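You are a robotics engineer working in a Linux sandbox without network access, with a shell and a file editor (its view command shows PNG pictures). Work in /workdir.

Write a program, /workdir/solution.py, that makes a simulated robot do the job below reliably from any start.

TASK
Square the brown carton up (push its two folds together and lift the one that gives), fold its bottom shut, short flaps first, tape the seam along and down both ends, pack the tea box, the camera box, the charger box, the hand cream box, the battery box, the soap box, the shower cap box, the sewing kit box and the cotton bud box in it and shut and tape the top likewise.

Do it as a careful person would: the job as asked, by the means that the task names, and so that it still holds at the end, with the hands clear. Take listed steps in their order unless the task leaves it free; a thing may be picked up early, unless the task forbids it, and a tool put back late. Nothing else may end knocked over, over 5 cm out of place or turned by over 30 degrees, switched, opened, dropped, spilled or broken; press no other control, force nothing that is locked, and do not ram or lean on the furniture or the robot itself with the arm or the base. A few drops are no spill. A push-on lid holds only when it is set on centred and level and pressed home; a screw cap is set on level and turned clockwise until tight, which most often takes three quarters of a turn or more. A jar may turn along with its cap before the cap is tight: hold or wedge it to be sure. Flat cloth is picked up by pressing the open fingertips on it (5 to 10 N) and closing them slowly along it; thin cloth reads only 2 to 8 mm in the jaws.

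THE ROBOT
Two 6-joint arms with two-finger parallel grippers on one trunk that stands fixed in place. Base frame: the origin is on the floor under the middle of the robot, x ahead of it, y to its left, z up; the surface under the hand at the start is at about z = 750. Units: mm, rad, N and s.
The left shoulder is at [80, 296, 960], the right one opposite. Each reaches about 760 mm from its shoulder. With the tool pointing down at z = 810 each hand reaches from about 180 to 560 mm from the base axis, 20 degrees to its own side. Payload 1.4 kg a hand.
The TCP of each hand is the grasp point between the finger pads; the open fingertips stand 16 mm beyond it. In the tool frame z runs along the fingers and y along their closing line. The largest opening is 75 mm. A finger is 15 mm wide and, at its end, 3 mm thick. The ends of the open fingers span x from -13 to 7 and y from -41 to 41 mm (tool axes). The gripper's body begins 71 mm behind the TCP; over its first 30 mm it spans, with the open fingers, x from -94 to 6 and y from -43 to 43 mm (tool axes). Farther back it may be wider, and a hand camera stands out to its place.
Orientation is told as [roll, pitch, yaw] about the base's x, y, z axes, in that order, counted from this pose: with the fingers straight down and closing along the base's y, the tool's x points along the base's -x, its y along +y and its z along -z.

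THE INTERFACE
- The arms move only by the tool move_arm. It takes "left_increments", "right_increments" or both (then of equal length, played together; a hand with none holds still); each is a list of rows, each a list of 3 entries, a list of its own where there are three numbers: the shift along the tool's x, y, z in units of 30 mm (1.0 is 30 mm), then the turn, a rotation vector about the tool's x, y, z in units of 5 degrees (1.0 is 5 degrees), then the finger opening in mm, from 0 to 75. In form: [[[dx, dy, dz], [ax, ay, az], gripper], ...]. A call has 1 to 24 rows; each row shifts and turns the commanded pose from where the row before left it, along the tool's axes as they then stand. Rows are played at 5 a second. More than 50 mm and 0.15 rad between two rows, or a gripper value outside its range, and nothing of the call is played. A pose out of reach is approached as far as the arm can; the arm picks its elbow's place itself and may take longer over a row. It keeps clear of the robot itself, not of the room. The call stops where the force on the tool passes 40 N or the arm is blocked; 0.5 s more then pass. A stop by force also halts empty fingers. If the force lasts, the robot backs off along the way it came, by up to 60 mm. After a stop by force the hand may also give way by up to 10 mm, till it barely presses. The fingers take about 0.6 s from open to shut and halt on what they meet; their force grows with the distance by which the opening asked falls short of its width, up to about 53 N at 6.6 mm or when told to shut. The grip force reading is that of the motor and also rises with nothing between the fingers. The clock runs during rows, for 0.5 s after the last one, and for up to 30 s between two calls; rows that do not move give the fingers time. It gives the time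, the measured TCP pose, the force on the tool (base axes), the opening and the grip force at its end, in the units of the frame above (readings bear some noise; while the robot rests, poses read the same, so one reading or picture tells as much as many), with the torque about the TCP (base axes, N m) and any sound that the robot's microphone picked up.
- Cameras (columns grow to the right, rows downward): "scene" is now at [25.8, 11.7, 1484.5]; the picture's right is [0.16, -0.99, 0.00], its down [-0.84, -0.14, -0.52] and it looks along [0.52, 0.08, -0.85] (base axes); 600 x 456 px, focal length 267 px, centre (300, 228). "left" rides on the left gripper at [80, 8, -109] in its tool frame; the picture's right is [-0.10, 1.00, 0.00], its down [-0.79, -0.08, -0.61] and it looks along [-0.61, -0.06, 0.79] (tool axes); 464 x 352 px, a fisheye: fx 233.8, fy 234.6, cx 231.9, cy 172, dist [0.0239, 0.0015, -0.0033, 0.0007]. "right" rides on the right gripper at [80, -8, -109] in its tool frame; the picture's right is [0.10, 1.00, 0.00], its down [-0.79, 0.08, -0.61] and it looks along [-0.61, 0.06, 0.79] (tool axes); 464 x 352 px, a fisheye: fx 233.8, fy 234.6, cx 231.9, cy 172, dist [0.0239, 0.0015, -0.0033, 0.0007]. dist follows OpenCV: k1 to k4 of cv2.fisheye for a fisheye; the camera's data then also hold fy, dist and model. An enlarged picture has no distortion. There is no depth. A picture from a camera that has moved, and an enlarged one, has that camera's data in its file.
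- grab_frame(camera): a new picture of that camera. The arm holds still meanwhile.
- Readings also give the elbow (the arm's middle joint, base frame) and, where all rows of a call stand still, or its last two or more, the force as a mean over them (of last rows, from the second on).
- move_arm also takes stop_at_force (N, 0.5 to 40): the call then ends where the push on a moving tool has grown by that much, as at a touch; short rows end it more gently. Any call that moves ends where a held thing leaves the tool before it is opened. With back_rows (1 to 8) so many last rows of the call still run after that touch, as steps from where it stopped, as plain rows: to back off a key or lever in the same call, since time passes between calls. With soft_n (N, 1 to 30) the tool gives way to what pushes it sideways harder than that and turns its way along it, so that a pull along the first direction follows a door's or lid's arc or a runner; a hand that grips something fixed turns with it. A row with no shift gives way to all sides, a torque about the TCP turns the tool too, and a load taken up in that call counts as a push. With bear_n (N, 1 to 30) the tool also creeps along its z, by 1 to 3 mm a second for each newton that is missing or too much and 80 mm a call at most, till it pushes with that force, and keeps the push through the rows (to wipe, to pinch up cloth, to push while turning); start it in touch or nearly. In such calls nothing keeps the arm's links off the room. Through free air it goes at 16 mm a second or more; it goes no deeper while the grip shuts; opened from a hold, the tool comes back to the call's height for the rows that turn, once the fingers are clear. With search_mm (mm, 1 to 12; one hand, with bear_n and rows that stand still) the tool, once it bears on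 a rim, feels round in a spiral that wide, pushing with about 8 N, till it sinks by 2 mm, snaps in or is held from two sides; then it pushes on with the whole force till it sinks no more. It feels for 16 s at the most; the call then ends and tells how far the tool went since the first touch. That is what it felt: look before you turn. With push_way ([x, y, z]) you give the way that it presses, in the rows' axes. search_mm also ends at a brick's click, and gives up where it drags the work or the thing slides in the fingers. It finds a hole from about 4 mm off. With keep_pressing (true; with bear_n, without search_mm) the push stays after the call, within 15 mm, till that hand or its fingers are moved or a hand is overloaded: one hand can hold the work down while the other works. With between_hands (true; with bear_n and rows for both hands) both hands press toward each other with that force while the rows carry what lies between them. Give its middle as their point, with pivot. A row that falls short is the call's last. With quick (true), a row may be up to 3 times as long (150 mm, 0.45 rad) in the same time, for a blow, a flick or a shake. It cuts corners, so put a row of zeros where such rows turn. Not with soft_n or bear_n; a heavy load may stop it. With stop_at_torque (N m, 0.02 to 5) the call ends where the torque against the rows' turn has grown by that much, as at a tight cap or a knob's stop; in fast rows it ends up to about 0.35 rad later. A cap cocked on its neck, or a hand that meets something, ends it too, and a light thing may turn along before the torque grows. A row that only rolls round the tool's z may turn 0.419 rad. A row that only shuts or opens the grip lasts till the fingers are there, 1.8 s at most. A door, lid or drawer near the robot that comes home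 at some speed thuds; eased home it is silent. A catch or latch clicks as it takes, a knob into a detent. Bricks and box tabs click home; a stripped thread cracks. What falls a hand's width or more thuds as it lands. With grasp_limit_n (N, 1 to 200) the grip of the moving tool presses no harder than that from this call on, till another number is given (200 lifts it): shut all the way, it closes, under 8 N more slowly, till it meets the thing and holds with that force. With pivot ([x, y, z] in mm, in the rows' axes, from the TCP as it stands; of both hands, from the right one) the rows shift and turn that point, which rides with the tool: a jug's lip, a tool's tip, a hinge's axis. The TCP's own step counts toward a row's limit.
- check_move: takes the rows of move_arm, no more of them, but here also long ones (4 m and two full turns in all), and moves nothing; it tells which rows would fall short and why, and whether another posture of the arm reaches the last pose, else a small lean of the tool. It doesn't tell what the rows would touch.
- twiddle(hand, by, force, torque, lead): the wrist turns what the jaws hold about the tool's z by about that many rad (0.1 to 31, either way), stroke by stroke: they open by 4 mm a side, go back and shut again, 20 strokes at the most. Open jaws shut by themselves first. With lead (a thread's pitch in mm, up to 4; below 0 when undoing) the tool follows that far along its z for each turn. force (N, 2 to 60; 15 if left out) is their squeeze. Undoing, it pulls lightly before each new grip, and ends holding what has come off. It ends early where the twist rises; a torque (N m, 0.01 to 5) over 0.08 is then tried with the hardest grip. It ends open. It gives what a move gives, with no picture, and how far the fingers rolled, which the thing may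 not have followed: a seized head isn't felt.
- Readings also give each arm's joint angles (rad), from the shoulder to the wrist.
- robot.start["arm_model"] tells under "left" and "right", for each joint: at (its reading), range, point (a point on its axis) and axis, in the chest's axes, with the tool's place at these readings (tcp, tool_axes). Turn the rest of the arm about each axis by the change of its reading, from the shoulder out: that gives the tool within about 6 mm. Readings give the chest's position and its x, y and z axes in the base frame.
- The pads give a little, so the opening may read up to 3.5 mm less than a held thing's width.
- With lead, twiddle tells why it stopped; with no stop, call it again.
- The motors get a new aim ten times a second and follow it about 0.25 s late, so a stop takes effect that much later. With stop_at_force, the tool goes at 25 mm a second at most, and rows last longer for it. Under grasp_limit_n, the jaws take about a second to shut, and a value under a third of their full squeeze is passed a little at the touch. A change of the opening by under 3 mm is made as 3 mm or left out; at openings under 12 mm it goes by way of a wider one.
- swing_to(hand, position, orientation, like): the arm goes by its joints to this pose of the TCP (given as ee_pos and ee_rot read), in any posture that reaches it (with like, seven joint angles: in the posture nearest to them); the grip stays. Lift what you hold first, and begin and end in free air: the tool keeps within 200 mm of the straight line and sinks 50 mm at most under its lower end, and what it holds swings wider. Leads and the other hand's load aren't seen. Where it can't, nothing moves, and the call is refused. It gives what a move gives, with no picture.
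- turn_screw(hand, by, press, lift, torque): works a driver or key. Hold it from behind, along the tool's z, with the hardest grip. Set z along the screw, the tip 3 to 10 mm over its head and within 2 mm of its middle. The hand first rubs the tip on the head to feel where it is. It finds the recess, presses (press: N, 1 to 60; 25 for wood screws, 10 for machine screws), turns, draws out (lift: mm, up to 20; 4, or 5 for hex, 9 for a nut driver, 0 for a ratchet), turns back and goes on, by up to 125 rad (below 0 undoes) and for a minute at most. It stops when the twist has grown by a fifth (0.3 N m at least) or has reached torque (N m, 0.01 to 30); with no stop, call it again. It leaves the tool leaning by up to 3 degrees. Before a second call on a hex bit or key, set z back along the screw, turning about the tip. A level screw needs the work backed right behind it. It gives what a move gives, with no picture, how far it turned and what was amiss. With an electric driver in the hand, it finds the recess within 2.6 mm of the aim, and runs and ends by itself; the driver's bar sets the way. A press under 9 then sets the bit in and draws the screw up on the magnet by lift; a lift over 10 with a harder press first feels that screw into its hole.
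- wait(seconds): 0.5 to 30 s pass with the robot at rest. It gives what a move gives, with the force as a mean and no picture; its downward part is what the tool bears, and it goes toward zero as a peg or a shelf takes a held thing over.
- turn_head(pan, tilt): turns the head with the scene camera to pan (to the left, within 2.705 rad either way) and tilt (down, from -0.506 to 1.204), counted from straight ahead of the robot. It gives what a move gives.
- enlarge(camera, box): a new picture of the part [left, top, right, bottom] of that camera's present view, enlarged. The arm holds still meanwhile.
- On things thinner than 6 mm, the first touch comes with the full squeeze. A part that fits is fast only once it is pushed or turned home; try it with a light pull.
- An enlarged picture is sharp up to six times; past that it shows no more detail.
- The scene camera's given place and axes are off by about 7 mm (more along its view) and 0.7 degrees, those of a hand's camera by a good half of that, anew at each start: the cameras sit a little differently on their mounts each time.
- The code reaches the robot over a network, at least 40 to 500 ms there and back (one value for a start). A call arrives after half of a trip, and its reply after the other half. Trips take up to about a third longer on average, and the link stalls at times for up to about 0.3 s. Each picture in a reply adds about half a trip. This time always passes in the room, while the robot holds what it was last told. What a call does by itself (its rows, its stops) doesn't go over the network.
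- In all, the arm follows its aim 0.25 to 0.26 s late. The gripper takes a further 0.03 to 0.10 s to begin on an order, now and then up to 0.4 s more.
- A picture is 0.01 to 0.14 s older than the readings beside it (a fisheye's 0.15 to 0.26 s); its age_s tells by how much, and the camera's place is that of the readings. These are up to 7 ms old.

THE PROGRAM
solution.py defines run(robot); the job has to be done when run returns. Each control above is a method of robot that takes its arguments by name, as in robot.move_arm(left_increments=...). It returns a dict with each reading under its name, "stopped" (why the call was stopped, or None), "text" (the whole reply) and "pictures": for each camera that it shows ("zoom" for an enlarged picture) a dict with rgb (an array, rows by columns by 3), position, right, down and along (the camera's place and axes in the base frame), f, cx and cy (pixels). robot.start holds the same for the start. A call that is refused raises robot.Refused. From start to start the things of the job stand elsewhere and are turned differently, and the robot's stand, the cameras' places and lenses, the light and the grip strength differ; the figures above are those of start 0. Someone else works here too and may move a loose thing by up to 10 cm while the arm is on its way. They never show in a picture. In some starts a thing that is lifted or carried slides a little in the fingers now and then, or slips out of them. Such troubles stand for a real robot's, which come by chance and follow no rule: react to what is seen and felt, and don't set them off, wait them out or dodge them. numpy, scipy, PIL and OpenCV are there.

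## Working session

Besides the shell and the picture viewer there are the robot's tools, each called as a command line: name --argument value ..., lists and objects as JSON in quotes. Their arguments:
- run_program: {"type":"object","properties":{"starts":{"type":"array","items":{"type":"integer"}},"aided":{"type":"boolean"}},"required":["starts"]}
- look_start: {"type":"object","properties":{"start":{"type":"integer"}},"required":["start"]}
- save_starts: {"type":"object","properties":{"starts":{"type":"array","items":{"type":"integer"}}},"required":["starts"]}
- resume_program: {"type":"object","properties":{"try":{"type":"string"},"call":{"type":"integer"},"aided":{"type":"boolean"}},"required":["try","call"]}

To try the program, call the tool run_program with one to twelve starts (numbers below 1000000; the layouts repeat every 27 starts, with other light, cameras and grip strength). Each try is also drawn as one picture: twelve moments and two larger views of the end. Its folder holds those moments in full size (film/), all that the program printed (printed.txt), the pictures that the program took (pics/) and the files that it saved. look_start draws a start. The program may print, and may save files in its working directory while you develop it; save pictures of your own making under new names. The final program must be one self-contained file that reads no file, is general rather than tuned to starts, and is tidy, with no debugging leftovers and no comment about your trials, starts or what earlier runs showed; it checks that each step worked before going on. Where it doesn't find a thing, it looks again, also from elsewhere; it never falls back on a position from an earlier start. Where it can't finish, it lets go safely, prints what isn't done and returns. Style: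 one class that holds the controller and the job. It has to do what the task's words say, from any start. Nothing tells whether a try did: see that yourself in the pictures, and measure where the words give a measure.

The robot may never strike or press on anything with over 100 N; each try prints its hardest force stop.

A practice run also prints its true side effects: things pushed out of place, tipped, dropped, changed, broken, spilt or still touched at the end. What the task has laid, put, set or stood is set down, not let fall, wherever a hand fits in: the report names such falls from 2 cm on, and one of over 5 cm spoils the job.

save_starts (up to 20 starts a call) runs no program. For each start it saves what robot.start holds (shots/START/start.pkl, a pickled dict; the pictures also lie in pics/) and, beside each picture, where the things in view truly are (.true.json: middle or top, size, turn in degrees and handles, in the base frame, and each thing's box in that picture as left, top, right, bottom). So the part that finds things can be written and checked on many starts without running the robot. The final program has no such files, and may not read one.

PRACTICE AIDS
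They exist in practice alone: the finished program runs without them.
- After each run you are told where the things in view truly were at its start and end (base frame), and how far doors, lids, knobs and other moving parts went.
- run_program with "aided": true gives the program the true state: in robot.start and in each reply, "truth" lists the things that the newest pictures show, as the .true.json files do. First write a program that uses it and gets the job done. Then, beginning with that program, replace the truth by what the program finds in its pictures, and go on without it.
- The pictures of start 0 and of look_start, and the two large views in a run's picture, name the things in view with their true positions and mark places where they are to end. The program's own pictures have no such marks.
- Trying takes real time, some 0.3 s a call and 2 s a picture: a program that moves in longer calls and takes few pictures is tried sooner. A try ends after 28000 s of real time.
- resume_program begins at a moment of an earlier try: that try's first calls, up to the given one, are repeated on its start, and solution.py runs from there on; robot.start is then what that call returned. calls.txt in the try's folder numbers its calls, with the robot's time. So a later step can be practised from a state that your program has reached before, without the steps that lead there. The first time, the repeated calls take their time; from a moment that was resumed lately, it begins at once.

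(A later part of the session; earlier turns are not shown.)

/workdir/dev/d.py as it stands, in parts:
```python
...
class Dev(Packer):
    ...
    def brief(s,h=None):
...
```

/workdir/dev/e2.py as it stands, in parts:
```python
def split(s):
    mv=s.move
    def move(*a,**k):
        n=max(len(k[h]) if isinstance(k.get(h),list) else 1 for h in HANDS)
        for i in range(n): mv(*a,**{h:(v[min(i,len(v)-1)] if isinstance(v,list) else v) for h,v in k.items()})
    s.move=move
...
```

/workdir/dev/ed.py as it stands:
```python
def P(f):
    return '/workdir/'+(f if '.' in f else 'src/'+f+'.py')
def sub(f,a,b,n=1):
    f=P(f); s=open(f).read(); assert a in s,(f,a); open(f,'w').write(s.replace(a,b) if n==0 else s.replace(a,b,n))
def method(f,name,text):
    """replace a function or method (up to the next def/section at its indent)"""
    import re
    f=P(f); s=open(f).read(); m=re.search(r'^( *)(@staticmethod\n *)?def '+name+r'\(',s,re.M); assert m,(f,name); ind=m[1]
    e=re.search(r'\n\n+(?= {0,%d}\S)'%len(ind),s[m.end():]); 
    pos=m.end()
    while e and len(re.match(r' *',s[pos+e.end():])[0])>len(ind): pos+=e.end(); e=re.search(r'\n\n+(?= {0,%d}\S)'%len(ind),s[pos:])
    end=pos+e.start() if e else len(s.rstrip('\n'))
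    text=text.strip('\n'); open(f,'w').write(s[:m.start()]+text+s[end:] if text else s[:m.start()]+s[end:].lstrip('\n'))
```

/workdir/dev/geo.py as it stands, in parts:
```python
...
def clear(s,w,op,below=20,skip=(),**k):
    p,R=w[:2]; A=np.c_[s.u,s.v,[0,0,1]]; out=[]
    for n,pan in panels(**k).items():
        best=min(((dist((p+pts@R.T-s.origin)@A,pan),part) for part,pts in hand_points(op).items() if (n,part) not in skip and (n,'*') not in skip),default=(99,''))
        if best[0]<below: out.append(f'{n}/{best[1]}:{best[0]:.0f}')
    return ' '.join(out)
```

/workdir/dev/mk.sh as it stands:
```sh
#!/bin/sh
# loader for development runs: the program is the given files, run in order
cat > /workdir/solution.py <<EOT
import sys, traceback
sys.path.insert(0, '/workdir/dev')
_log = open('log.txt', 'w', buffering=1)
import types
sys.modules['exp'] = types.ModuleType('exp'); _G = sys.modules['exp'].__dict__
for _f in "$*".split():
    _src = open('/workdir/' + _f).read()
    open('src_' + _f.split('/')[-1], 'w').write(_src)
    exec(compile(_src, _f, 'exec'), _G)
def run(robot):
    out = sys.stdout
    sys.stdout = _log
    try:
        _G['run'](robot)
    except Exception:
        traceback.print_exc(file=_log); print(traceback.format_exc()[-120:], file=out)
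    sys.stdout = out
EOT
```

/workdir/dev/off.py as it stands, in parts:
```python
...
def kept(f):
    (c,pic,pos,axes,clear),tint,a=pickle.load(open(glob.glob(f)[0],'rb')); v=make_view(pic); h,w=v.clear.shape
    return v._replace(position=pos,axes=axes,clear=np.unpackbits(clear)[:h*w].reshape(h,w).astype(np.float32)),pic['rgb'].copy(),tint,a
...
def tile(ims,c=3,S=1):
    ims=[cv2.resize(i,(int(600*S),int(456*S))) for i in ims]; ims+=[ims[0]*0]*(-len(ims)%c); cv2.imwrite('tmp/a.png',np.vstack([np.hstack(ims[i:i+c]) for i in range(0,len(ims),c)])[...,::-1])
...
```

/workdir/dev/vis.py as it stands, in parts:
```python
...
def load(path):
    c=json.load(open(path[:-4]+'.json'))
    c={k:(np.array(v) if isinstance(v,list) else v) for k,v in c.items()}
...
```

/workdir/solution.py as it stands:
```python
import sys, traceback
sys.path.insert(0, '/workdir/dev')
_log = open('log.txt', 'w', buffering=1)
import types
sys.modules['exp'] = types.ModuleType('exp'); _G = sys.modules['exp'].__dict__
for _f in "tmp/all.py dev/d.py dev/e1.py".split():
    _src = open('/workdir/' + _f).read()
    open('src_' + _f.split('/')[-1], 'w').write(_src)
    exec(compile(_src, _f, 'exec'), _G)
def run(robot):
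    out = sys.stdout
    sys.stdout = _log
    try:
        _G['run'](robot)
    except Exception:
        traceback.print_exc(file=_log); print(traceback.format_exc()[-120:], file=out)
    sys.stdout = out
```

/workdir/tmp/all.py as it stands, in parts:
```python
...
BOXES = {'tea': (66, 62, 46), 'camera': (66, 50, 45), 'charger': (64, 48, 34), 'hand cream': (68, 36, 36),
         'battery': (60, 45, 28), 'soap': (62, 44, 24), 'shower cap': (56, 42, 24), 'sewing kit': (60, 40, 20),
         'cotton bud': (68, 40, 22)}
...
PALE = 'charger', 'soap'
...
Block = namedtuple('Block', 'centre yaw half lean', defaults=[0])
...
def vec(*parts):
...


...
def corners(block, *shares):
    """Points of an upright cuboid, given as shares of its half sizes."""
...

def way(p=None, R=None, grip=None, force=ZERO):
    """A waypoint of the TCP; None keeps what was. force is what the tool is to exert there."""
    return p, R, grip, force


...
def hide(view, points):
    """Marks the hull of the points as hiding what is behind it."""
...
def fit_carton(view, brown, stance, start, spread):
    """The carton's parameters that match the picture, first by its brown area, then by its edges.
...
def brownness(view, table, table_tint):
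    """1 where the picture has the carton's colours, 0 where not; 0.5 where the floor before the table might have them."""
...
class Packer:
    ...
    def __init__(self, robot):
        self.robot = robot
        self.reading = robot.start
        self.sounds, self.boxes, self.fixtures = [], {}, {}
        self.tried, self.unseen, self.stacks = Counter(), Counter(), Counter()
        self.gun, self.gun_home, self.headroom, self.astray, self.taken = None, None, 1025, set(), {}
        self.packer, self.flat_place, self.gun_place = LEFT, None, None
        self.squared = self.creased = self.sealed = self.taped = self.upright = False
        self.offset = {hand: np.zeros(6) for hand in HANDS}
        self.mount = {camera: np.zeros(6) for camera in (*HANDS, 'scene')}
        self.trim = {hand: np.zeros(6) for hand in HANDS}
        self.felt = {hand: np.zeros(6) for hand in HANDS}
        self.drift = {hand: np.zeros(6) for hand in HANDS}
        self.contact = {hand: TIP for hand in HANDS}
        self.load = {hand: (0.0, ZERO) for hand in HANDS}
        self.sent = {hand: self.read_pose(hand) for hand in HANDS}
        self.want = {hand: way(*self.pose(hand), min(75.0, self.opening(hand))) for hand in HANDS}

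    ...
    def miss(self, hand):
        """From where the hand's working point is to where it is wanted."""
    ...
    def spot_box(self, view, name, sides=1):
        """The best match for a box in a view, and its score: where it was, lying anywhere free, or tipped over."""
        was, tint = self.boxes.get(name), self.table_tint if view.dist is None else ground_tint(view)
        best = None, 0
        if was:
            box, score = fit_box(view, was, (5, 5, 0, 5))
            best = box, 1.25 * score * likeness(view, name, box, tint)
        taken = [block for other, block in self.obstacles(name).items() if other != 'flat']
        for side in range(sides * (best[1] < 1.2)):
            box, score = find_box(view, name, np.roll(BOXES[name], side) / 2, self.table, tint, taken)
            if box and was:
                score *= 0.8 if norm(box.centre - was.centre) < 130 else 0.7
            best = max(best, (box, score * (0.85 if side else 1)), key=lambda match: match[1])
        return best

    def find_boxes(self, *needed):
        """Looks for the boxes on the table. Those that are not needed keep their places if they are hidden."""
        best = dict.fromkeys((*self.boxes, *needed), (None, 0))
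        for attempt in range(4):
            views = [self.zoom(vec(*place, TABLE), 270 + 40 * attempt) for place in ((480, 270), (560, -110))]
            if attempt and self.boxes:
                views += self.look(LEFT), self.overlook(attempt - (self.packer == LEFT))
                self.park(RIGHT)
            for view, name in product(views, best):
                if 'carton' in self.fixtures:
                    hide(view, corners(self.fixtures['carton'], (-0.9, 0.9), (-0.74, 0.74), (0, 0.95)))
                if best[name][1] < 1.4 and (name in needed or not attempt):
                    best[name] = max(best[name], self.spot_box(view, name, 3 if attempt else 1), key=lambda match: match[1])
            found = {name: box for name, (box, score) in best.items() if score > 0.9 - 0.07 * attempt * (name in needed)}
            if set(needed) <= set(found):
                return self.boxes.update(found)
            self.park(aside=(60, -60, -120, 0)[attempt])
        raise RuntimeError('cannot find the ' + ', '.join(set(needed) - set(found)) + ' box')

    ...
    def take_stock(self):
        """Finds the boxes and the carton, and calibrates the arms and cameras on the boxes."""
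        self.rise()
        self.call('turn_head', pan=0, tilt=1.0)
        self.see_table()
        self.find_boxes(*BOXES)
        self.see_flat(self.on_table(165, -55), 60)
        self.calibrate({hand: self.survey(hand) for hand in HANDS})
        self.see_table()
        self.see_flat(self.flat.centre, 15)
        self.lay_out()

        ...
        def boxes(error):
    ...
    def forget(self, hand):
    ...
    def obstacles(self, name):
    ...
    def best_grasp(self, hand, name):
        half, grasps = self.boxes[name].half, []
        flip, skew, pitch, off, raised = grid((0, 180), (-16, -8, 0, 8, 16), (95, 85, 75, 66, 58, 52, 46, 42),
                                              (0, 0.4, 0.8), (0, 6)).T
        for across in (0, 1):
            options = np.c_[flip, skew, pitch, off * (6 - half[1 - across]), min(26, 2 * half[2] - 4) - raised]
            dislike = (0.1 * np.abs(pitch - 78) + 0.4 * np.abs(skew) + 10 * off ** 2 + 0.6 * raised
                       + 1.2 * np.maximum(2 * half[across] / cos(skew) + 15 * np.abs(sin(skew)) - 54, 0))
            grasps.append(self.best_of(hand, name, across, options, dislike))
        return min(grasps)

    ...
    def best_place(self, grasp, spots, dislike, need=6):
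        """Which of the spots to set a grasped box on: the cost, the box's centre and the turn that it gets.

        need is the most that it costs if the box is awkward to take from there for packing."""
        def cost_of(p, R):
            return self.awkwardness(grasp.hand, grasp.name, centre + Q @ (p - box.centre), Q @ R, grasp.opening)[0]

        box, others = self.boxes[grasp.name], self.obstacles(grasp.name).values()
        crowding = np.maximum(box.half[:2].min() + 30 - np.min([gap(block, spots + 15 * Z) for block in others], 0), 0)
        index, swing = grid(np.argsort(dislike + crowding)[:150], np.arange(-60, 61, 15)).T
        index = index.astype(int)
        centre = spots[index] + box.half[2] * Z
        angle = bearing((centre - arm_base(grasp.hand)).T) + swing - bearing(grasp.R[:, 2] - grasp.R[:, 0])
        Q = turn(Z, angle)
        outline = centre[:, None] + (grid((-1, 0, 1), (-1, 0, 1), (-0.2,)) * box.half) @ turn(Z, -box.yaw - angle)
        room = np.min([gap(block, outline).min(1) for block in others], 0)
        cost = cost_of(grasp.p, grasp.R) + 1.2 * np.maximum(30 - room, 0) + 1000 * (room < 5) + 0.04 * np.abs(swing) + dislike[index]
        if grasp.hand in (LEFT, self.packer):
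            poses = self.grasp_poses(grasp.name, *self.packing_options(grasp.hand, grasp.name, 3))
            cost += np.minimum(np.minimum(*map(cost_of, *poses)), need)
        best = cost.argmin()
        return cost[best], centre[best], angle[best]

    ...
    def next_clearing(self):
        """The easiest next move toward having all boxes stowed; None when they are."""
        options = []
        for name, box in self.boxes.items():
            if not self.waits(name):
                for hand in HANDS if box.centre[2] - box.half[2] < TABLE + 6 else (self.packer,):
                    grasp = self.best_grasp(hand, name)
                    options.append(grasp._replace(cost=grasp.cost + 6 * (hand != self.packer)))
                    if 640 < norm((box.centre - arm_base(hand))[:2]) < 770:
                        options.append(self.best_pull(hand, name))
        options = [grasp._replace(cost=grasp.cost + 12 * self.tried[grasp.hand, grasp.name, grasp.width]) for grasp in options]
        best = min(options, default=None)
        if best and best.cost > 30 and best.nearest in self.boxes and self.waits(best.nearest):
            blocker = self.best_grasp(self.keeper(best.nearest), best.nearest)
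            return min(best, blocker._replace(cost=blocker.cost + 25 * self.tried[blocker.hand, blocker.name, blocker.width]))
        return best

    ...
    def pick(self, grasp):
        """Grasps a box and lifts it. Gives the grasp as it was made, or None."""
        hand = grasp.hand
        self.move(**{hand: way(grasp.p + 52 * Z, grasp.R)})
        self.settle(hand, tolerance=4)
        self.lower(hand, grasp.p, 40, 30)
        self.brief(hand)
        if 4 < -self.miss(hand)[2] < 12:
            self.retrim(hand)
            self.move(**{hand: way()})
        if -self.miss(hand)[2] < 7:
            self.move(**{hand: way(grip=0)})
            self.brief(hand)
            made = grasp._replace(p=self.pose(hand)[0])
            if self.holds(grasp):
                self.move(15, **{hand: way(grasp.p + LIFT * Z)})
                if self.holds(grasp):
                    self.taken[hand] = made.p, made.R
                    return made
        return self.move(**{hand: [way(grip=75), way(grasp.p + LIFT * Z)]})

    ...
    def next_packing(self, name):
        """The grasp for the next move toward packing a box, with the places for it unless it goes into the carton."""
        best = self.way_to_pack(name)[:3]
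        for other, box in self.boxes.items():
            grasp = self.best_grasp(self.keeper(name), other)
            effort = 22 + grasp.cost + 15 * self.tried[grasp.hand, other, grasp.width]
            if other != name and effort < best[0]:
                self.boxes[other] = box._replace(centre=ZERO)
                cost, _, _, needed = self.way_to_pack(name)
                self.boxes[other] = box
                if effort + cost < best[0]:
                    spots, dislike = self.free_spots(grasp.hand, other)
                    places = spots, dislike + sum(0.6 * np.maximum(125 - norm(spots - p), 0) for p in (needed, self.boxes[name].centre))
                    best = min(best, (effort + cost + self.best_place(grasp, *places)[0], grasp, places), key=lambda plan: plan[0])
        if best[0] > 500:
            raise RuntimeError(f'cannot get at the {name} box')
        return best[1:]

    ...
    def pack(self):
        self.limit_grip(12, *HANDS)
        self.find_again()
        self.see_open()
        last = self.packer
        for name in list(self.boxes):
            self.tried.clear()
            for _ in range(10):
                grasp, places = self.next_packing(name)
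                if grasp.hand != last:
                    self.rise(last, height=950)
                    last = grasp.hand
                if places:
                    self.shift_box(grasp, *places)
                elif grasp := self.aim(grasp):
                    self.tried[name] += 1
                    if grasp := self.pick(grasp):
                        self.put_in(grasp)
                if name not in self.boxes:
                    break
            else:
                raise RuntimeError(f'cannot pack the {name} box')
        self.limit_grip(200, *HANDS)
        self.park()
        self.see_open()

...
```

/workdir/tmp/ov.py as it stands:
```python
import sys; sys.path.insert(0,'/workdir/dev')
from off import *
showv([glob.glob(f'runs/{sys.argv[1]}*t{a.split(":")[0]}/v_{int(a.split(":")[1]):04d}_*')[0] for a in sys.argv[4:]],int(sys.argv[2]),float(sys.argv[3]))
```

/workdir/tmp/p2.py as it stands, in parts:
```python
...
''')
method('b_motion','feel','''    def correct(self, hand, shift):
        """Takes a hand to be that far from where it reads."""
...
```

```bash
cd /workdir && python3 - <<'E'
import sys; sys.path.insert(0,'dev')
from ed import *
sub('a_head','''def way(p=None''','''def cheapest(options):
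    """Of tuples that begin with their cost, the one that costs least, if any."""
    return min(options, key=lambda option: option[0], default=None)


def way(p=None''')
sub('e_boxes','return min(grasps)','return cheapest(grasps)')
sub('e_boxes','''        options = [grasp._replace(cost=grasp.cost + 12 * self.tried[grasp.hand, grasp.name, grasp.width]) for grasp in options]
        best = min(options, default=None)
''','''        best = cheapest(grasp._replace(cost=grasp.cost + 12 * self.tried[grasp.hand, grasp.name, grasp.width]) for grasp in options)
''')
sub('e_boxes','return min(best, blocker._replace(cost=blocker.cost + 25 * self.tried[blocker.hand, blocker.name, blocker.width]))','return cheapest([best, blocker._replace(cost=blocker.cost + 25 * self.tried[blocker.hand, blocker.name, blocker.width])])')
sub('f_pack','best = min(best, (effort + cost + self.best_place(grasp, *places)[0], grasp, places), key=lambda plan: plan[0])','best = cheapest([best, (effort + cost + self.best_place(grasp, *places)[0], grasp, places)])')
sub('c_look','''        taken = [block for other, block in self.obstacles(name).items() if other != 'flat']
''','''        taken = [block for other, block in self.obstacles(name).items() if other != 'flat']
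        if name in PALE:  # A patch of table between other boxes has a pale box's tint, and edges all round.
            view = view._replace(clear=view.clear.copy())
            for other in self.boxes.keys() - {name}:
                hide(view, corners(self.boxes[other], *[(-1, 1)] * 3))
''')
sub('c_look','if attempt and self.boxes:','if attempt and self.flat_place:')
sub('c_look','''        self.find_boxes(*BOXES)
''','''        self.find_boxes(*[name for name in BOXES if name not in PALE])
        self.find_boxes(*PALE)
''')
sub('f_pack','for name in list(self.boxes):','for name in [name for name in BOXES if name in self.boxes]:')
sub('b_motion','self.sounds, self.boxes, self.fixtures = [], {}, {}','self.sounds, self.boxes, self.fixtures, self.occupied = [], {}, {}, []')
sub('e_boxes','box, others = self.boxes[grasp.name], self.obstacles(grasp.name).values()','box, others = self.boxes[grasp.name], [*self.obstacles(grasp.name).values(), *self.occupied]')
sub('e_boxes','''        self.brief(hand)
        self.forget(hand)
''','''        self.brief(hand)
        if -self.miss(hand)[2] > 15:
            self.occupied.append(Block(centre, 0, vec(10, 10, 40)))
            raise RuntimeError(f'the {grasp.name} box rests on something')
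        self.forget(hand)
''')
E
grep -ln "shots" tmp/*.py; cat dev/e1.py; cat dry.py | head -40
```

```text
tmp/f1.py
tmp/map.py
tmp/plan.py
tmp/top.py
tmp/v5.py
tmp/v6.py
tmp/w2.py
tmp/w3.py
def ends(s):
    for h in HANDS:
        p=s.at(-250*SIDE[h],-20,70); R=tool_axes(s.u*SIDE[h]*.2-Z,-s.u*SIDE[h])
        s.swing(**{h:loose_way(h,p,R,75)}); s.pic(h); s.park(h)
def _wrap(name,tag):
    f=getattr(Packer,name)
    def g(s,*a):
        if name=='open_carton': Dev.moved=1
        t=tag(s) if callable(tag) else tag+'2'*(s.upright and name not in('pack','splay')); s.quiet=t in QUIET; s.tr=(t in TRACE)+2*(t+'!' in TRACE)
        r=f(s,*a); s.tr=0; s.ck(t)
        if t==STOP: raise SystemError('stop')
        return r
    setattr(Dev,name,g)
for _n,_t in dict(take_stock='stock',set_gun_aside='gun',clear_work_area='cleared',open_carton='lying',erect=lambda s:'moved' if s.stacks else 'upright' if s.taped else 'stand',crease_short_flaps='creased',fold_short_flaps='short',fold_long_flaps='long',tape='taped',splay='splayed',pack='packed').items(): _wrap(_n,_t)
REST=dict(stand='crease_short_flaps fold_short_flaps fold_long_flaps tape',creased='fold_short_flaps fold_long_flaps tape',short='fold_long_flaps tape',long='tape',taped='',upright='splay',splayed='')
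DONE=dict(stock=1,gun=2,cleared=3,lying=4,stand=5,creased=5,short=5,long=5,taped=5,upright=6,splayed=6,packed=7,moved=8,creased2=8,short2=8,long2=8,taped2=8)
def run(robot):
    s=Dev(robot,'auto' if robot.start['t']>0 else None); st=getattr(s,'stage',None); k=[0]
    def attempt(step):
        k[0]+=1
        if k[0]<DONE.get(st,0): return True
        if k[0]==DONE.get(st,0):
            todo=[lambda:[getattr(s,n)() for n in REST.get(st.rstrip('2').replace('moved','stand'),'').split()]]
            return Packer.attempt(s,lambda:(todo.pop() if todo else step)())
        return Packer.attempt(s,step)
    Dev.attempt=lambda _,step:attempt(step)
    s.work()
    if s.taped and s.stacks and 'DRY' not in globals(): ends(s)
QUIET=('short','long','taped','short2','long2','taped2'); TRACE=(); STOP=None
"""kinematic dry run of the loader's files (no physics): finds unreachable poses"""
import sys,os,re,pickle,json,glob,types,numpy as np
sys.path.insert(0,'/workdir/dev'); os.makedirs('/workdir/tmp/dry',exist_ok=True); os.chdir('/workdir/tmp/dry')
sys.modules['exp']=types.ModuleType('exp'); G=sys.modules['exp'].__dict__
os.environ.get('NOCAT') or os.system('cd /workdir; cat src/*.py > tmp/all.py')
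for f in re.search(r'in "(.*)"\.split',open('/workdir/solution.py').read()).group(1).split(): exec(compile(open('/workdir/'+f).read(),f,'exec'),G)
from exp import *
S=int(sys.argv[1]) if len(sys.argv)>1 else 1; G['DRY']=True
T={t['name']:t for f in glob.glob(f'/workdir/shots/{S}/pics/*.true.json') for t in json.load(open(f))['things']}
FLAT=[(375,-38,12),(470,-60,0),(500,-131,7),(456,-123,-12),(325,-192,-43),(520,-110,0),(481,-19,15),(377,15,-3),(442,-74,-10),(420,-10,0),(524,-111,-17),(410,-70,4),(389,-138,-5),(466,-101,4),(414, 4, -10),(420, -10, 0),(470, -10, 0),(327, -76, 13),(440, -120, 7),(426, -73, -12),(470, -10, 0),(418, -58, 8),(385, -121, 10),(366, -62, 4),(438, 39, -3),(330, 35, -2),(493, -102, 5)][S]
class R:
    class Refused(Exception): pass
    start=pickle.load(open(f'/workdir/shots/{S}/start.pkl','rb'))
    def __getattr__(s,n): return lambda **k: dict(s.start,stopped=None,text='',truth=[],pictures=dict(s.start['pictures'],zoom=s.start['pictures']['scene']))
D=Dev; rp=D.read_pose; D.read_pose=lambda s,h: s.sent[h] if hasattr(s,'sent') else rp(s,h)
ps=D.pose; D.pose=lambda s,h: s.want[h][:2] if hasattr(s,'want') else ps(s,h)
D.show=D.ang=D.ang2=D.ck=D.settle=D.retrim=D.where=D.note_=D.report_roller=D.report_packed=D.touch=D.troller=D.calibrate=D.report=D.report_carton=D.report_gun=D.brief=D.check_pinch=lambda *a,**k:None
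D.holds=D.pinches=lambda *a:True
D.find_boxes=lambda s,*names:s.boxes.update({n:s.boxes.get(n) or Block(vec(*T[n+' box']['centre']),T[n+' box']['yaw'],vec(*BOXES[n])/2) for n in names if n+' box' in T})
G['fit_box']=lambda v,b,*a:(b._replace(centre=v.position+(b.centre-v.position)/RANGE),2)
def lk(s,c):
    v=make_view(R.start['pictures'][c])
    if c=='scene': return v
    p,Q=s.pose(c); return v._replace(position=p+Q@[80,0,-109])
D.look=lk; D.zoom=lambda s,*a:s.look('scene')
D.sightings=lambda s,v:{}
def fc(v,b,st,x,sp):
    x=x.copy()
    if st==(True,False) and x[4]<5 and not hasattr(D,'moved'): x[:2]=vec(*FLAT[:2])+85*heading(FLAT[2]-90)[:2]; x[3]=FLAT[2]
    return Fit(1+(st[0]==getattr(D,'dlying',0)),1,st,x)
G['fit_carton']=fc
pu=D.pull
def pull(s,g):
    pu(s,g); b=s.boxes[g.name]; o=(b.centre-arm_base(g.hand))*(1,1,0); s.boxes[g.name]=b._replace(centre=b.centre-unit(o)*np.clip(norm(o)-650,35,70))
D.pull=pull
D.report=lambda s,g,*a:print(f"{g.name[:3]}:{g.hand[0]}{'' if g.width else 'P'}{g.cost:.0f}",end=' ')
bp=D.best_place
def bp2(s,g,*a):
    r=bp(s,g,*a)
    if r[0]>30+60*(r[1][2]-s.boxes[g.name].half[2]>755) and sys._getframe(1).f_code.co_name=='shift_box': print('ROOM 0 place',g.name,round(r[0]))
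```

```bash
cd /workdir && cat tmp/f1.py
```

```text
exec(open('dev/off.py').read().split('if __name__')[0])
def layout(s): return {t['name']:t for f in glob.glob(f'shots/{s}/pics/*.true.json') for t in json.load(open(f))['things']}
for p in (20,25,30,34,38,42,46):
    o=[]
    for roll,z in((0,757),(0,775),(90,765)):
        r=np.arange(640,800.); R=tool_axes(X*cos(p)-Z*sin(p),-X)@turn(Z,roll); tip=arm_base(LEFT)*[1,1,0]+np.outer(r,X)+z*Z
        o.append(r[inverse(LEFT,tip-R@(TIP+6*X*(roll==0)),np.broadcast_to(R,(160,3,3)))[1]>0.02].max())
    print(p,o,'cam over tip',round(95*0+(118+17)*sin(p)-(87-6)*cos(p)-22))
for s in range(14):
    T=layout(s); o=[]
    for n in BOXES:
        t=T.get(n+' box')
        if not t: o.append(n+'?'); continue
        c=vec(*t['centre']); d=min([(norm((c-arm_base(h))[:2]),h) for h in HANDS])
        if d[0]>660: o.append(f"{n[:4]}({c[0]:.0f},{c[1]:.0f}) {d[1][0]}{d[0]:.0f} sk{wrap(t['yaw']-bearing(c-arm_base(d[1])),180):.0f}")
    print(s,'; '.join(o))
```

```bash
cd /workdir && sed -n 36,90p runs/168_start2097/log.txt | cut -c1-170; echo; sed -n 50,68p runs/168_start2096/log.txt | cut -c1-170
```

```text
223 carton 444 -200 7 2 L q=0.88 
229 carton 493 -216 1 2 L q=0.81 
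240 lifted 17.3
246 carton 489 -167 3 70 L q=0.86 
--ck 246 lying t 471.6
256 carton 459 -123 11 87 0 0 -2 1 S q=0.95 
--ck 256 stand t 500.2
264 carton 457 -123 13 87 1 21 1 0 S q=0.89 
274 carton 460 -126 14 85 19 21 0 -1 S q=0.91 
--ck 274 creased t 540.4
285 carton 462 -133 13 88 88 88 3 -1 S q=0.86 
--ck 285 short t 567.2
293 carton 461 -133 14 88 87 87 1 75 S q=0.84 
299 carton 461 -133 14 88 90 90 -1 91 S q=0.86 
306 carton 423 -149 30 89 90 90 43 90 S q=0.94 
311 carton 424 -148 30 87 90 90 83 91 S q=0.88 
--ck 311 long t 629.9
314 gun [ 342. -655.] 21 m=0.59 None
325 roller [ 2.7  5.4 15.8] m=0.95 seen [158.6  16.   31.9]
328 lays ['rip'] rip l tip=[-80.  -9.   7.] err=[-5. -9. -0.] op=53.0 r tip=[131.  -1.  -7.] err=[-3. -1. -1.] op=21.8 
330 roller [ 2.3  7.3 15.5] m=0.98 seen [93.8 -6.2 19. ]
331 lays ['rip'] rip l tip=[-76.  -8.   7.] err=[-1. -7.  0.] op=52.8 r tip=[36. -2. 20.] err=[ 1. -2.  1.] op=21.8 
336 lays ['rip', 'rip'] rip, rip l tip=[-79.  63.   8.] err=[ 1. -1. -2.] op=0.0 r tip=[-25.  -3.  19.] err=[-0. -3.  0.] op=21.8 
337 roller [ 4.3  2.2 15.6] m=1.00 seen [-21.7  -2.4  19. ]
338 lays ['rip', 'rip', 'rip'] rip, rip, rip l tip=[-79.  63.   8.] err=[ 1. -1. -2.] op=0.0 r tip=[-88.  -2.  18.] err=[ 0. -2. -1.] op=21.8 
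339 roller [ 5.7  2.8 16.9] m=0.95 seen [-84.3   0.1  19. ]
340 lays ['rip'] rip l tip=[-79.  63.   8.] err=[ 1. -1. -2.] op=0.0 r tip=[-110.   -2.   19.] err=[-0. -2. -0.] op=21.8 
343 lays ['rip'] rip l tip=[-79.  63.   8.] err=[ 1. -1. -2.] op=0.0 r tip=[-138.   -2.  -49.] err=[-1. -2.  1.] op=21.8 
357 carton 425 -148 30 89 90 90 87 85 S q=0.89  snap
358 tape heard True covered 0.96
TROUBLE 358 <lambda>:2284 close:1768 tape:1729
Trouble: the tape does not cover the seam and both ends
367 carton 425 -148 30 89 90 90 87 88 S q=0.90 
371 carton 424 -148 30 88 90 90 85 90 S q=0.91 
--ck 371 long t 765.8
374 gun [ 344. -663.] 22 m=0.61 None
387 roller [ 1.9  5.  16.4] m=0.95 seen [158.3  15.3  30.1]
390 lays ['rip'] rip l tip=[-92.  -8.   6.] err=[-17. -10.  -1.] op=52.0 r tip=[132.  -3.  -9.] err=[-2. -3. -3.] op=21.8 
392 roller [ 1.2 10.4 13.3] m=0.98 seen [91.1 -9.6 19. ]
393 lays ['rip'] rip l tip=[-88.  -8.   6.] err=[-13.  -9.  -1.] op=52.0 r tip=[39. -3. 20.] err=[ 4. -3.  1.] op=21.8 
398 lays ['rip', 'rip'] rip, rip l tip=[-80.  63.   7.] err=[-0. -1. -3.] op=0.0 r tip=[-21.  -1.  19.] err=[ 4. -1.  0.] op=21.8 
399 roller [ 3.7  1.5 18. ] m=0.99 seen [-17.2   0.7  19. ]
400 lays ['rip', 'rip', 'rip'] rip, rip, rip l tip=[-80.  63.   7.] err=[-0. -1. -3.] op=0.0 r tip=[-83.  -3.  18.] err=[ 5. -3. -1.] op=21.8 
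401 roller [ 5.   2.4 17.9] m=0.97 seen [-79.4  -1.1  19. ]
402 lays ['rip'] rip l tip=[-80.  63.   7.] err=[-0. -1. -3.] op=0.0 r tip=[-105.   -3.   19.] err=[ 5. -3. -0.] op=21.8 
405 lays ['rip'] rip l tip=[-80.  63.   7.] err=[ 0. -1. -3.] op=0.0 r tip=[-138.   -4.  -52.] err=[-1. -4. -2.] op=21.8 
419 carton 426 -148 30 89 90 90 92 84 S q=0.87  snap
420 tape heard True covered 1.00
--ck 420 taped t 878.7
426 carton 445 -79 -3 90 90 90 90 89 S q=0.81 
437 carton 512 -71 -4 90 2 -2 -2 -1 L q=0.84 
447 carton 398 -27 0 90 0 0 4 0 S q=0.87 
--ck 447 upright t 947.5
452 carton 399 -27 0 90 -33 -34 3 -1 S q=0.93 
--ck 452 splayed t 960.1

273 lays ['rip'] rip l tip=[-82.  65.   4.] err=[-2.  1. -6.] op=0.0 r tip=[-137.    1.  -44.] err=[-0.  1.  6.] op=21.8 
287 carton 412 -157 27 88 90 90 82 85 S q=0.89  snap
288 tape heard True covered 1.00
--ck 288 taped t 521.8
294 carton 444 -77 -1 90 90 90 91 90 S q=0.81 
305 carton 460 -71 -5 90 -1 5 -4 -1 S q=0.61 
306 carton 460 -71 -5 90 -1 5 -4 -1 S q=0.61 
307 carton 460 -71 -5 90 -1 5 -4 -23 S q=0.62 
TROUBLE 309 turn_over:1818 erect:1380 pinch_short_flaps:1419 check_pinch:1335
Trouble: the left hand does not hold its flap
318 carton 543 -83 -3 90 3 -2 -2 4 L q=0.88 
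319 carton 544 -83 -3 90 1 -1 -3 5 L q=0.91 
324 carton 523 -78 -4 90 4 -2 -3 4 L q=0.00 
325 carton 524 -78 -4 90 4 -2 -3 4 L q=0.86 
335 carton 399 -21 -1 90 0 0 6 0 S q=0.84 
337 carton 410 -22 2 90 0 0 7 0 S q=0.82 
--ck 337 upright t 630.7
342 carton 412 -19 3 90 -32 -36 1 1 S q=0.89 
--ck 342 splayed t 642.0
```

```bash
cd /workdir && sed -n 495,716p src/d_job.py; python3 tmp/ov.py 168 3 0.8 2097:357 2097:358 2097:420 2096:305 2096:318 2096:324
```

```text
                self.swing(right=self.roller(240, 70, 12))
            if not self.holds_gun():
                self.forget(RIGHT)
            elif self.see_roller():
                return
            else:
                self.lay_gun_down()
        raise RuntimeError('the tape gun does not stay in the hand')

    def gun_path(self):
        """The gun's way up from where it was taken, and in from the table's front edge if that is near."""
        (grip, R), base = self.taken[RIGHT], arm_base(RIGHT)
        Q = turn(Z, min(-28, 1.75 * self.table.yaw) - bearing(grip - base))
        inner = base + Q @ (grip - base)
        return [way(grip + 28 * Z, R), way(inner + 70 * Z, Q @ R), loose_way(RIGHT, inner + 200 * Z, Q @ R)]

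    def lay_gun_down(self):
        *low, high = self.gun_path()
        self.swing(right=[self.roller(240, 150 if self.upright else 80, 12), high])
        self.move(right=low[::-1])
        self.release(RIGHT, self.taken[RIGHT][0])

    def roller(self, a, z, lean, push=(0, 0), skew=0, b=0):
        """The gun nose down with its roller over the seam; push is along u and z."""
        u = heading(self.yaw - 90 + skew)
        R = turn(u, -4) @ tool_axes(np.cross(Z, u), u * sin(lean) - Z * cos(lean))
        return way(self.at(a, b, z) - R @ self.contact[RIGHT], R, 0, push[0] * self.u + push[1] * Z)

    def see_roller(self):
        """Holds the roller beside the carton's right end and finds where it sits in the hand. Whether it was found."""
        for a in 165, 195:
            self.move(right=self.roller(a, 35, 12))
            self.settle(RIGHT)
            p, R = self.pose(RIGHT)
            guess = p + R @ ROLLER
            shift, match = find_roller(self.zoom(guess, 110), guess, R, (R * (5, 5, 12)).T, self.table_tint)
            self.report_roller(ROLLER + shift @ R, match)
            if match > 0.55:
                self.contact[RIGHT] = ROLLER + shift @ R
                return True
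        return False

    def see_roller_on_top(self):
        """Corrects the right hand's readings by where the roller is seen to stand on the carton."""
        self.feel(RIGHT, Z, 25)
        p, R = self.pose(RIGHT)
        guess = p + R @ self.contact[RIGHT]
        shift, match = find_roller(self.zoom(guess, 110), guess, R, 9 * np.array([X, Y]), self.table_tint)
        self.report_roller(self.contact[RIGHT] + shift @ R, match)
        if match > 0.5:
            self.correct(RIGHT, shift)

    def roll(self, *path):
        """Rolls the gun along a path. Gives what was heard: a rip is tape running off, a snap is tape parting."""
        self.sounds = []
        self.move(8, fragile=True, right=list(path))
        return re.findall('rip|snap', ' '.join(self.sounds)) or ['nothing']

    def anchor(self, z, force=ZERO, back=0, grip=None):
        """The left fingertips on the far left corner of the shut carton, out of the gun's way."""
        R = tool_axes(heading(-100) * sin(66) - Z * cos(66), -Z) @ turn(Z, -55)
        p = self.at(-80, 64, z) - back * R[:, 2]
        return tip_way(p, within_reach(LEFT, p, R), grip, force)

    def start_tape(self):
        """Lays tape up the right end and onto the top, while the left hand holds the flaps down."""
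        roller, end, top = self.roller, False, False
        for again in range(3):
            if again and not self.see_roller():
                break
            self.move(15, right=roller(158, -46, 12))
            self.settle(RIGHT)
            self.move(8, right=[roller(134, -46, 12), roller(134, -46, 12, (-4.5, 0))])
            self.feel(RIGHT, self.u, 25)
            self.troller()
            end |= self.roll(roller(134, -46, 12, (-4.5, 0)), roller(134, -6, 12, (-4.5, 0.5)))[-1] == 'rip'
            self.move(8, right=[roller(134, 14, 12), roller(130, 34, 12), roller(100, 32, 12), roller(102, 19, 12),
                                roller(102, 19, 12, (0, -7))])
            self.see_roller_on_top()
            top |= self.roll(roller(102, 19, 12, (0, -7)), roller(35, 19, 12, (-0.5, -7)))[-1] == 'rip'
            self.sealed |= top
            self.troller()
            if end and top:
                return
            self.move(15, right=[roller(35, 19, 12), roller(60, 120, 12), roller(170, 120, 12)])
        raise RuntimeError('the tape does not take')

    def finish_tape(self):
        """Lays the tape on along the seam and down the left end, and tears it off."""
        skew = np.clip(45 - self.yaw, 0, min(16, 17 - self.contact[RIGHT][2] / 5))

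        def roller(a, z, lean, push=(0, 0)):
            return self.roller(a, z, lean, push, skew * min(lean / 54, 1))

        self.move(left=[self.straddle(0, 7), self.straddle(0, 50), self.straddle(30, 70, a=-200)])
        self.swing(left=self.anchor(50, back=40, grip=0))
        self.move(left=self.anchor(25))
        self.move(12, left=[self.anchor(10), self.anchor(10, (-12 if self.upright else -15) * Z)])
        for a, lean in (-25, 27), (-88, 50):
            self.roll(roller(a, 19, lean, (-0.5, -7)))
            self.see_roller_on_top()
        self.roll(roller(-110, 19, 54, (-0.5, -7)))
        self.note_('far edge')
        self.troller()
        self.move(8, right=[roller(-120, 19, 55), roller(-148, 18, 58)])
        for _ in range(3):
            self.move(8, right=[roller(-150, -8, 58), roller(-137, -8, 58), roller(-137, -8, 58, (4.5, 0))])
            self.feel(RIGHT, self.u, 25)
            heard = self.roll(*[roller(-137, z, lean, (4.5, -0.5)) for z, lean in ((-8, 58), (-30, 58), (-50, 54))])
            self.note_('down')
            self.troller()
            self.move(8, right=[roller(-137, -48, 54), roller(-160, -42, 52)])
            if heard[0] == 'rip':
                break
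            skew -= 3
        self.move(left=[self.anchor(10), self.anchor(24, back=8), self.anchor(55, back=30)])
        self.park(LEFT)
        self.move(right=self.roller(-170, 75, 40, skew=skew))

    def tape(self):
        """Tapes the seam of the flaps that the left hand holds down, and checks the tape."""
        self.take_gun()
        self.start_tape()
        self.finish_tape()
        self.lay_gun_down()
        self.park()
        self.see_standing(SHUT, (1, 1, 5, 5), 25)
        view = self.zoom(self.origin, 150)
        covered, left_end = taped_share(view, self.table_tint, self.origin, self.yaw), end_is_taped(view, self.origin, self.yaw)
        self.report_tape(left_end, covered)
        if covered < 0.97 or not left_end:
            raise RuntimeError('the tape does not cover the seam and both ends')
        self.taped, self.creased, self.folds = True, False, vec(*SHUT)

    def on_front_flap(self, fold, grip=None, back=0):
        """The right hand's pinch from above on the middle of the front flap."""
        Q = turn(self.u, -fold)
        R = Q @ tool_axes(-self.u * sin(15) - Z * cos(15), self.u)
        return loose_way(RIGHT, self.at(0, -84, 4) + Q @ ((62 + back) * Z), R, grip)

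    def haul(self, centre, yaw):
        """Draws the open carton to a place by its front flap, which is bent out of the short flaps' way if they are up."""
        fold, pinch = self.folds[2], self.on_front_flap
        self.swing(right=[pinch(fold / 2, 55, 110), pinch(fold, 55, 60)])
        self.settle(RIGHT, tolerance=4)
        self.move(right=[pinch(fold), way(grip=0)])
        self.check_pinch(RIGHT)
        if self.stacks and not self.creased:
            self.move(15, right=[pinch(angle) for angle in (-15, -30, -10)])
            self.folds[2] = fold = -3
        self.set_frame(np.r_[centre[:2], self.origin[2]], yaw)
        self.move(12, right=[pinch(fold), way(grip=34)])
        self.move(right=pinch(fold, back=70))
        self.rise(RIGHT)
        self.see_standing(self.folds, 5, 18)

    def close(self, centre, yaw):
        """Folds the open end shut at a place and tapes it, going on from how far that has got."""
        if self.lying or not self.creased:
            if self.stacks:
                self.haul(self.origin, self.yaw)
            self.erect(centre, yaw)
            self.crease_short_flaps()
        elif self.sealed:
            self.slide(centre + vec(-42, -28, 0), 29)
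        elif self.folds[2] < 20 and (norm((self.origin - centre)[:2]) > 30 or abs(self.yaw - yaw) > 8):
            self.haul(centre, yaw)
        if max(self.folds[2:]) < 20:
            self.fold_short_flaps()
        self.fold_long_flaps()
        self.tape()

    def hook(self, hand, centre, yaw, pitch, gap=0, squeeze=0):
        """The pad of the outer one of the open fingers on an end wall, the inner finger beside a long wall."""
        inward, slant = heading(yaw - 90) * SIDE[hand], heading(yaw) * cos(pitch) - Z * sin(pitch)
        R = tool_axes(inward * sin(36) + slant * cos(36), np.cross(slant, heading(yaw - 90)))
        return way(centre - (124 + gap) * inward - R @ self.contact[hand], R, 75, squeeze * inward)

    def lay_down(self, to_centre, to_yaw):
        """Takes the carton between both hands and lays it on its back, its open end toward the robot."""
        start, yaw = self.at(0, -64, -45), self.yaw
        end = to_centre + 5 * heading(to_yaw) + 152 * Z
        self.contact = {hand: TIP + 37.5 * SIDE[hand] * Y for hand in HANDS}
        self.swing(**{hand: loose_way(hand, *self.hook(hand, start + 95 * Z, yaw, 45, 60)[:3]) for hand in HANDS})
        self.move(**self.both(self.hook, (start + 20 * Z - 15 * self.v, yaw, 35, 60), (start - 10 * self.v, yaw, 30, 25)))
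        self.settle(*HANDS, tolerance=4)
        self.note_('near')
        self.move(8, **self.both(self.hook, (start, yaw, 30, 12), (start, yaw, 30), (start, yaw, 30, 0, 7)))
        self.note_('squeezed')
        for stage in ((start + 50 * Z + 20 * X, yaw, 32, 0, 7), ((start + end) / 2 + 84 * Z, to_yaw, 38, 0, 7),
                      (end + 70 * Z - 30 * X, to_yaw, 47, 0, 7), (end - 10 * Z, to_yaw, 47, 0, 7)):
            self.move(10, **self.both(self.hook, stage))
            self.note_('turning')
        self.move(10, **self.both(self.hook, (end, to_yaw, 47), (end + 12 * Z, to_yaw, 50, 25), (end + 80 * Z, to_yaw, 50, 40)))
        self.contact = {hand: TIP for hand in HANDS}
        self.set_frame(to_centre, to_yaw)

    def slide(self, centre, yaw):
        """Slides the carton, lying or standing with its taped end up, to a place."""
        for attempt in range(4):
            place, top = np.r_[centre[:2], self.origin[2]], 176 if self.lying else 7
            if norm(self.origin - place) < (30 if self.lying else 20) + 4 * attempt and abs(self.yaw - yaw) < 6 + 4 * self.lying:
                return
            self.drag([(-80, 0, top), (80, 0, top)], place, yaw + 0.12 * (yaw - self.yaw))
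            self.set_frame(place, yaw)
            self.park()
            self.see_squared((self.lying, self.upright, self.folds))

    def turn_over(self):
        """Stands the carton on its taped bottom, by way of its back, ready for packing."""
        centre, yaw = TURNING_PLACE
        if not self.upright:
            self.slide(centre, yaw)
            self.lay_down(centre + 57 * X, yaw)
            self.rise()
            self.see_squared((True, True, OPEN), (False, True, OPEN), (False, False, SHUT))
        if not self.upright:
            raise RuntimeError('the carton does not turn over')
        if self.lying:
            self.slide(centre + 57 * X, yaw)
        self.erect(*PACKING_PLACE)
        self.splay()
```

View /workdir/tmp/a.png

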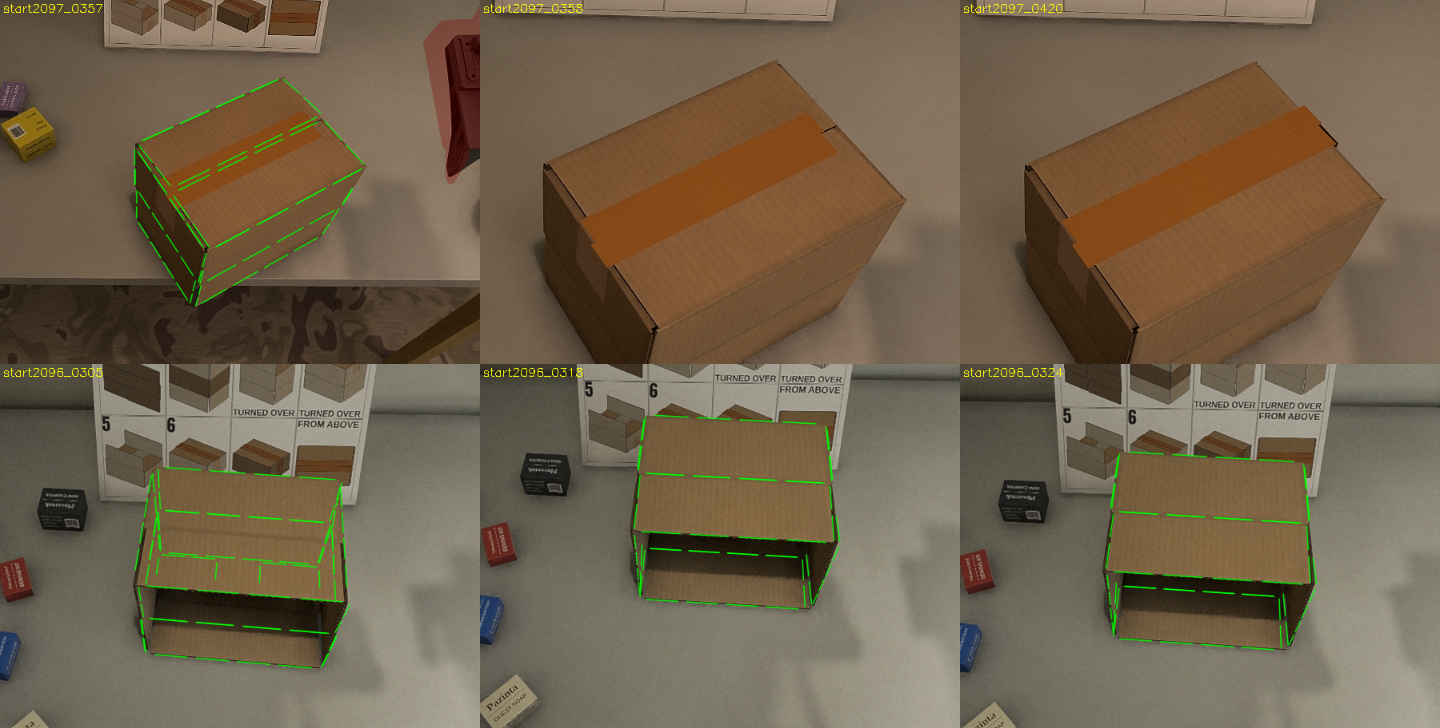

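```bash
cd /workdir && cat src/a_wcarton.py | sed -n 50,156p; grep -h "covered" runs/1[4-6]*/log.txt | awk '{print $4,$6}' | sort | uniq -c
```

```text
def snap(view, lines, x, start, spread, reach):
    """Moves the parameters x so that the lines(x) come to lie on edges within reach pixels of them."""
    probes = np.eye(len(x)) * 0.1
    pixels = project(view, lines(x + np.r_[probes[:1] * 0, probes]))
    normal = normals(pixels[0])
    slopes = ((pixels[1:] - pixels[0]).mean(2) * normal).sum(-1).T / 0.1 * spread
    offsets = np.arange(-reach - 1, reach + 1.1, 0.5)
    band = pixels[0][:, None] + offsets[:, None, None] * normal[:, None, None]
    profile, seen = sample(view.sharp, band).mean(2), sample(view.clear, band).min((1, 2)) > 0.99
    strength = contrast(profile[:, 4:] - profile[:, :-4]) * np.exp(-(offsets[2:-2] / reach) ** 2 / 2) * seen[:, None]
    offset, trust = offsets[2:-2][strength.argmax(1)], np.maximum(strength.max(1) - 0.2, 0)
    step = np.zeros(len(x))
    for scale in reach, reach / 2, 1.2, 1.2:
        weight = trust / (1 + ((offset - slopes @ step) / scale) ** 2)
        step = np.linalg.lstsq(np.r_[slopes * weight[:, None], np.eye(len(x))],
                               np.r_[offset * weight, (start - x) / spread], rcond=None)[0]
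    return x + step * spread


def fit_carton(view, brown, stance, start, spread):
    """The carton's parameters that match the picture, first by its brown area, then by its edges.

    Also gives how many of the picture's edges it explains, and as its quality the share of its own edges that show."""
    def cover(corners):
        mask = np.zeros(small.shape, np.uint8)
        for panel in np.clip(corners * 4, -9000, 9000).astype(np.int32):
            cv2.fillConvexPoly(mask, panel, 1, shift=4)
        return mask

    def area_score(tries, _):
        areas = [small[cover(corners) > 0].sum() for corners in project(view, carton_panels(tries, stance))]
        return areas - 3 * norm((tries - start) / spread) ** 2

    def lines(tries):
        return (segments.reshape(-1, 48) @ carton_panels(tries, stance).reshape(-1, 48, 3)).reshape(len(tries), -1, 5, 3)

    small = ((brown - 0.5) * view.clear)[::4, ::4]
    x = climb(area_score, start, spread, 16, 150)[0]
    for reach in 12, 9, 6, 4, 3, 2:
        panels = carton_panels(x[None], stance)[0]
        segments = SEGMENTS[unhidden(view.position, SEGMENTS @ panels.reshape(48, 3), panels).all(1)]
        x = snap(view, lines, x, start, spread, reach)
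    inside = cover(project(view, panels))
    around = cv2.dilate(inside, np.ones((9, 9))) - cv2.dilate(inside, np.ones((3, 3)))
    filled = (small * inside > 0).sum() > 3 * (small * inside < 0).sum() and (small * around > 0).sum() < 0.2 * around.sum()
    step, seen = steps(view, lines(x[None])[0], 1.5)
    quality = filled * (np.clip(contrast(step) / 0.6, 0, 1) * seen).sum() / (seen.sum() + 1)
    edges = cv2.Canny(np.uint8(np.clip(cv2.GaussianBlur(view.sharp[..., 2], (0, 0), 1) * 80 - 200, 0, 255)), 10, 22)
    drawn = cv2.polylines(0 * edges, project(view, lines(x[None])[0]).astype(np.int32), False, 1, 6)
    return Fit((edges * drawn * view.clear > 0).sum() * (1 + filled), quality, stance, x)


def evidence(view, stance, x):
    """How much longer the carton's edges that show in the picture are than those that should and do not."""
    panels = carton_panels(x[None], stance)[0]
    lines = SEGMENTS @ panels.reshape(48, 3)
    pixels = project(view, lines[unhidden(view.position, lines, panels).sum(1) > 3])
    band = pixels[:, None] + np.arange(-4, 5)[:, None, None] * normals(pixels)[:, None, None]
    profile, seen = sample(view.sharp, band), sample(view.clear, band).min((1, 2)) > 0.99
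    shows = np.clip(2 * contrast(np.median(profile[:, 2:] - profile[:, :-2], 2)).max(1) - 1, -1, 1)
    canvas = 0 * view.clear
    for i in sorted(np.flatnonzero(seen), key=shows.item):
        cv2.polylines(canvas, [pixels[i].astype(np.int32)], False, float(shows[i]), 5)
    return canvas.sum() / 5


def other_folds(view, stance, x):
    """The standing carton's parameters with other folds if the picture clearly shows those; else None."""
    best = evidence(view, stance, x) + 170, None
    for folds, flaps, least in ((0, 0, *np.clip(x[7:], -5, 5) * (x[7:] < 12)), (5, 6), -54), ((88, 88, 40, 40), (7, 8), -6):
        guess = np.r_[x[:5], folds]
        for i in flaps * 2:
            tries = [np.r_[guess[:i], fold, guess[i + 1:]] for fold in range(least, 91, 4)]
            score, guess = max(((evidence(view, stance, each), each) for each in tries), key=lambda match: match[0])
        best = max(best, (score, guess), key=lambda match: match[0])
    return best[1]


def brownness(view, table, table_tint):
    """1 where the picture has the carton's colours, 0 where not; 0.5 where the floor before the table might have them."""
    red, blue = np.moveaxis(view.sharp[..., :2] - table_tint, -1, 0)
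    brown = (red > 0.1) & (red < 0.48) & (np.abs(blue + 1.35 * red) < 0.04 + 0.4 * red) | orangeness(view, table_tint)
    beyond = np.ones_like(view.clear)
    hide(view._replace(clear=beyond), corners(table, (-2.2, -1), (-1, 0, 1), (0,)))
    return np.minimum(brown, 0.5 + beyond)


def orangeness(view, table_tint):
    red, blue = np.moveaxis(view.sharp[..., :2] - table_tint, -1, 0)
    return (red > 0.3) & (red - blue > 1.0)


def taped_share(view, table_tint, middle, yaw):
    """How much of the seam through the middle of a carton's shut end is covered with tape."""
    seam = middle + grid(range(-10, 11, 10), range(-110, 111, 5), (7,)) @ turn(Z, -yaw)
    return sample(np.float32(orangeness(view, table_tint)), project(view, seam)).reshape(3, -1).max(0).mean()


def end_is_taped(view, middle, yaw):
    """Whether a strip of another colour runs down the middle of the left wall, from a carton's shut end."""
    def colour(*across):
        return sample(view.sharp, project(view, middle + grid(across, (124,), range(-44, -8, 3)) @ turn(Z, -yaw)))

    difference = colour(-14, -8, -3, 3, 8, 14) - colour(-50, -42, -35, 35, 42, 50)
    return norm(difference.reshape(6, 3, 4, 3).mean((0, 2))).min() > 0.07
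      1 False 0.81
      3 False 1.00
      1 True 0.96
      1 True 0.99
     84 True 1.00
```

```bash
cd /workdir && cat > tmp/t1.py <<'E'
import sys; sys.path.insert(0,'/workdir/dev')
from off import *
d=pickle.load(open(glob.glob('runs/168_start2096/ck_288*')[0],'rb'))
ims=[]
for n in 305,324:
    v,im,tt,a=kept(f'runs/168_start2096/v_{n:04d}_*'); b=brownness(v,d['table'],tt)
    im[b==1]=im[b==1]*.5+[120,0,0]; ims.append(im)
    f=fit_carton(v,b,(True,True),vec(520,-78,750,-4,90,0,0,0,0),vec(22,22,.01,9,.01,3,3,3,3)); print(f)
tile(ims,2,1)
E
python3 tmp/t1.py; cat dev/e3.py; cat > dev/e3.py <<'E'
STOP='taped'; TRACE=('taped',)
_c=Dev.call
def _call(s,c,**a):
    r=_c(s,c,**a)
    h=[l for l in r['text'].split('\n') if l.startswith('heard')]
    if h: print('   H',s.n,h)
    return r
Dev.call=_call
E
cat src/*.py > tmp/all.py; dev/mk.sh tmp/all.py dev/d.py dev/e1.py dev/e3.py
```

```text
Fit(explained=np.int64(2279), quality=np.float64(0.0), stance=(True, True), x=array([509.6, -71. , 750. ,  -4.8,  90. ,   1.4,  -2.2,  -1.9,   0.4]))
Fit(explained=np.int64(2274), quality=np.float64(0.0), stance=(True, True), x=array([523.2, -77.8, 750. ,  -3.9,  90. ,   3.4,  -1.8,  -1.9,   3.3]))
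STOP=None
```

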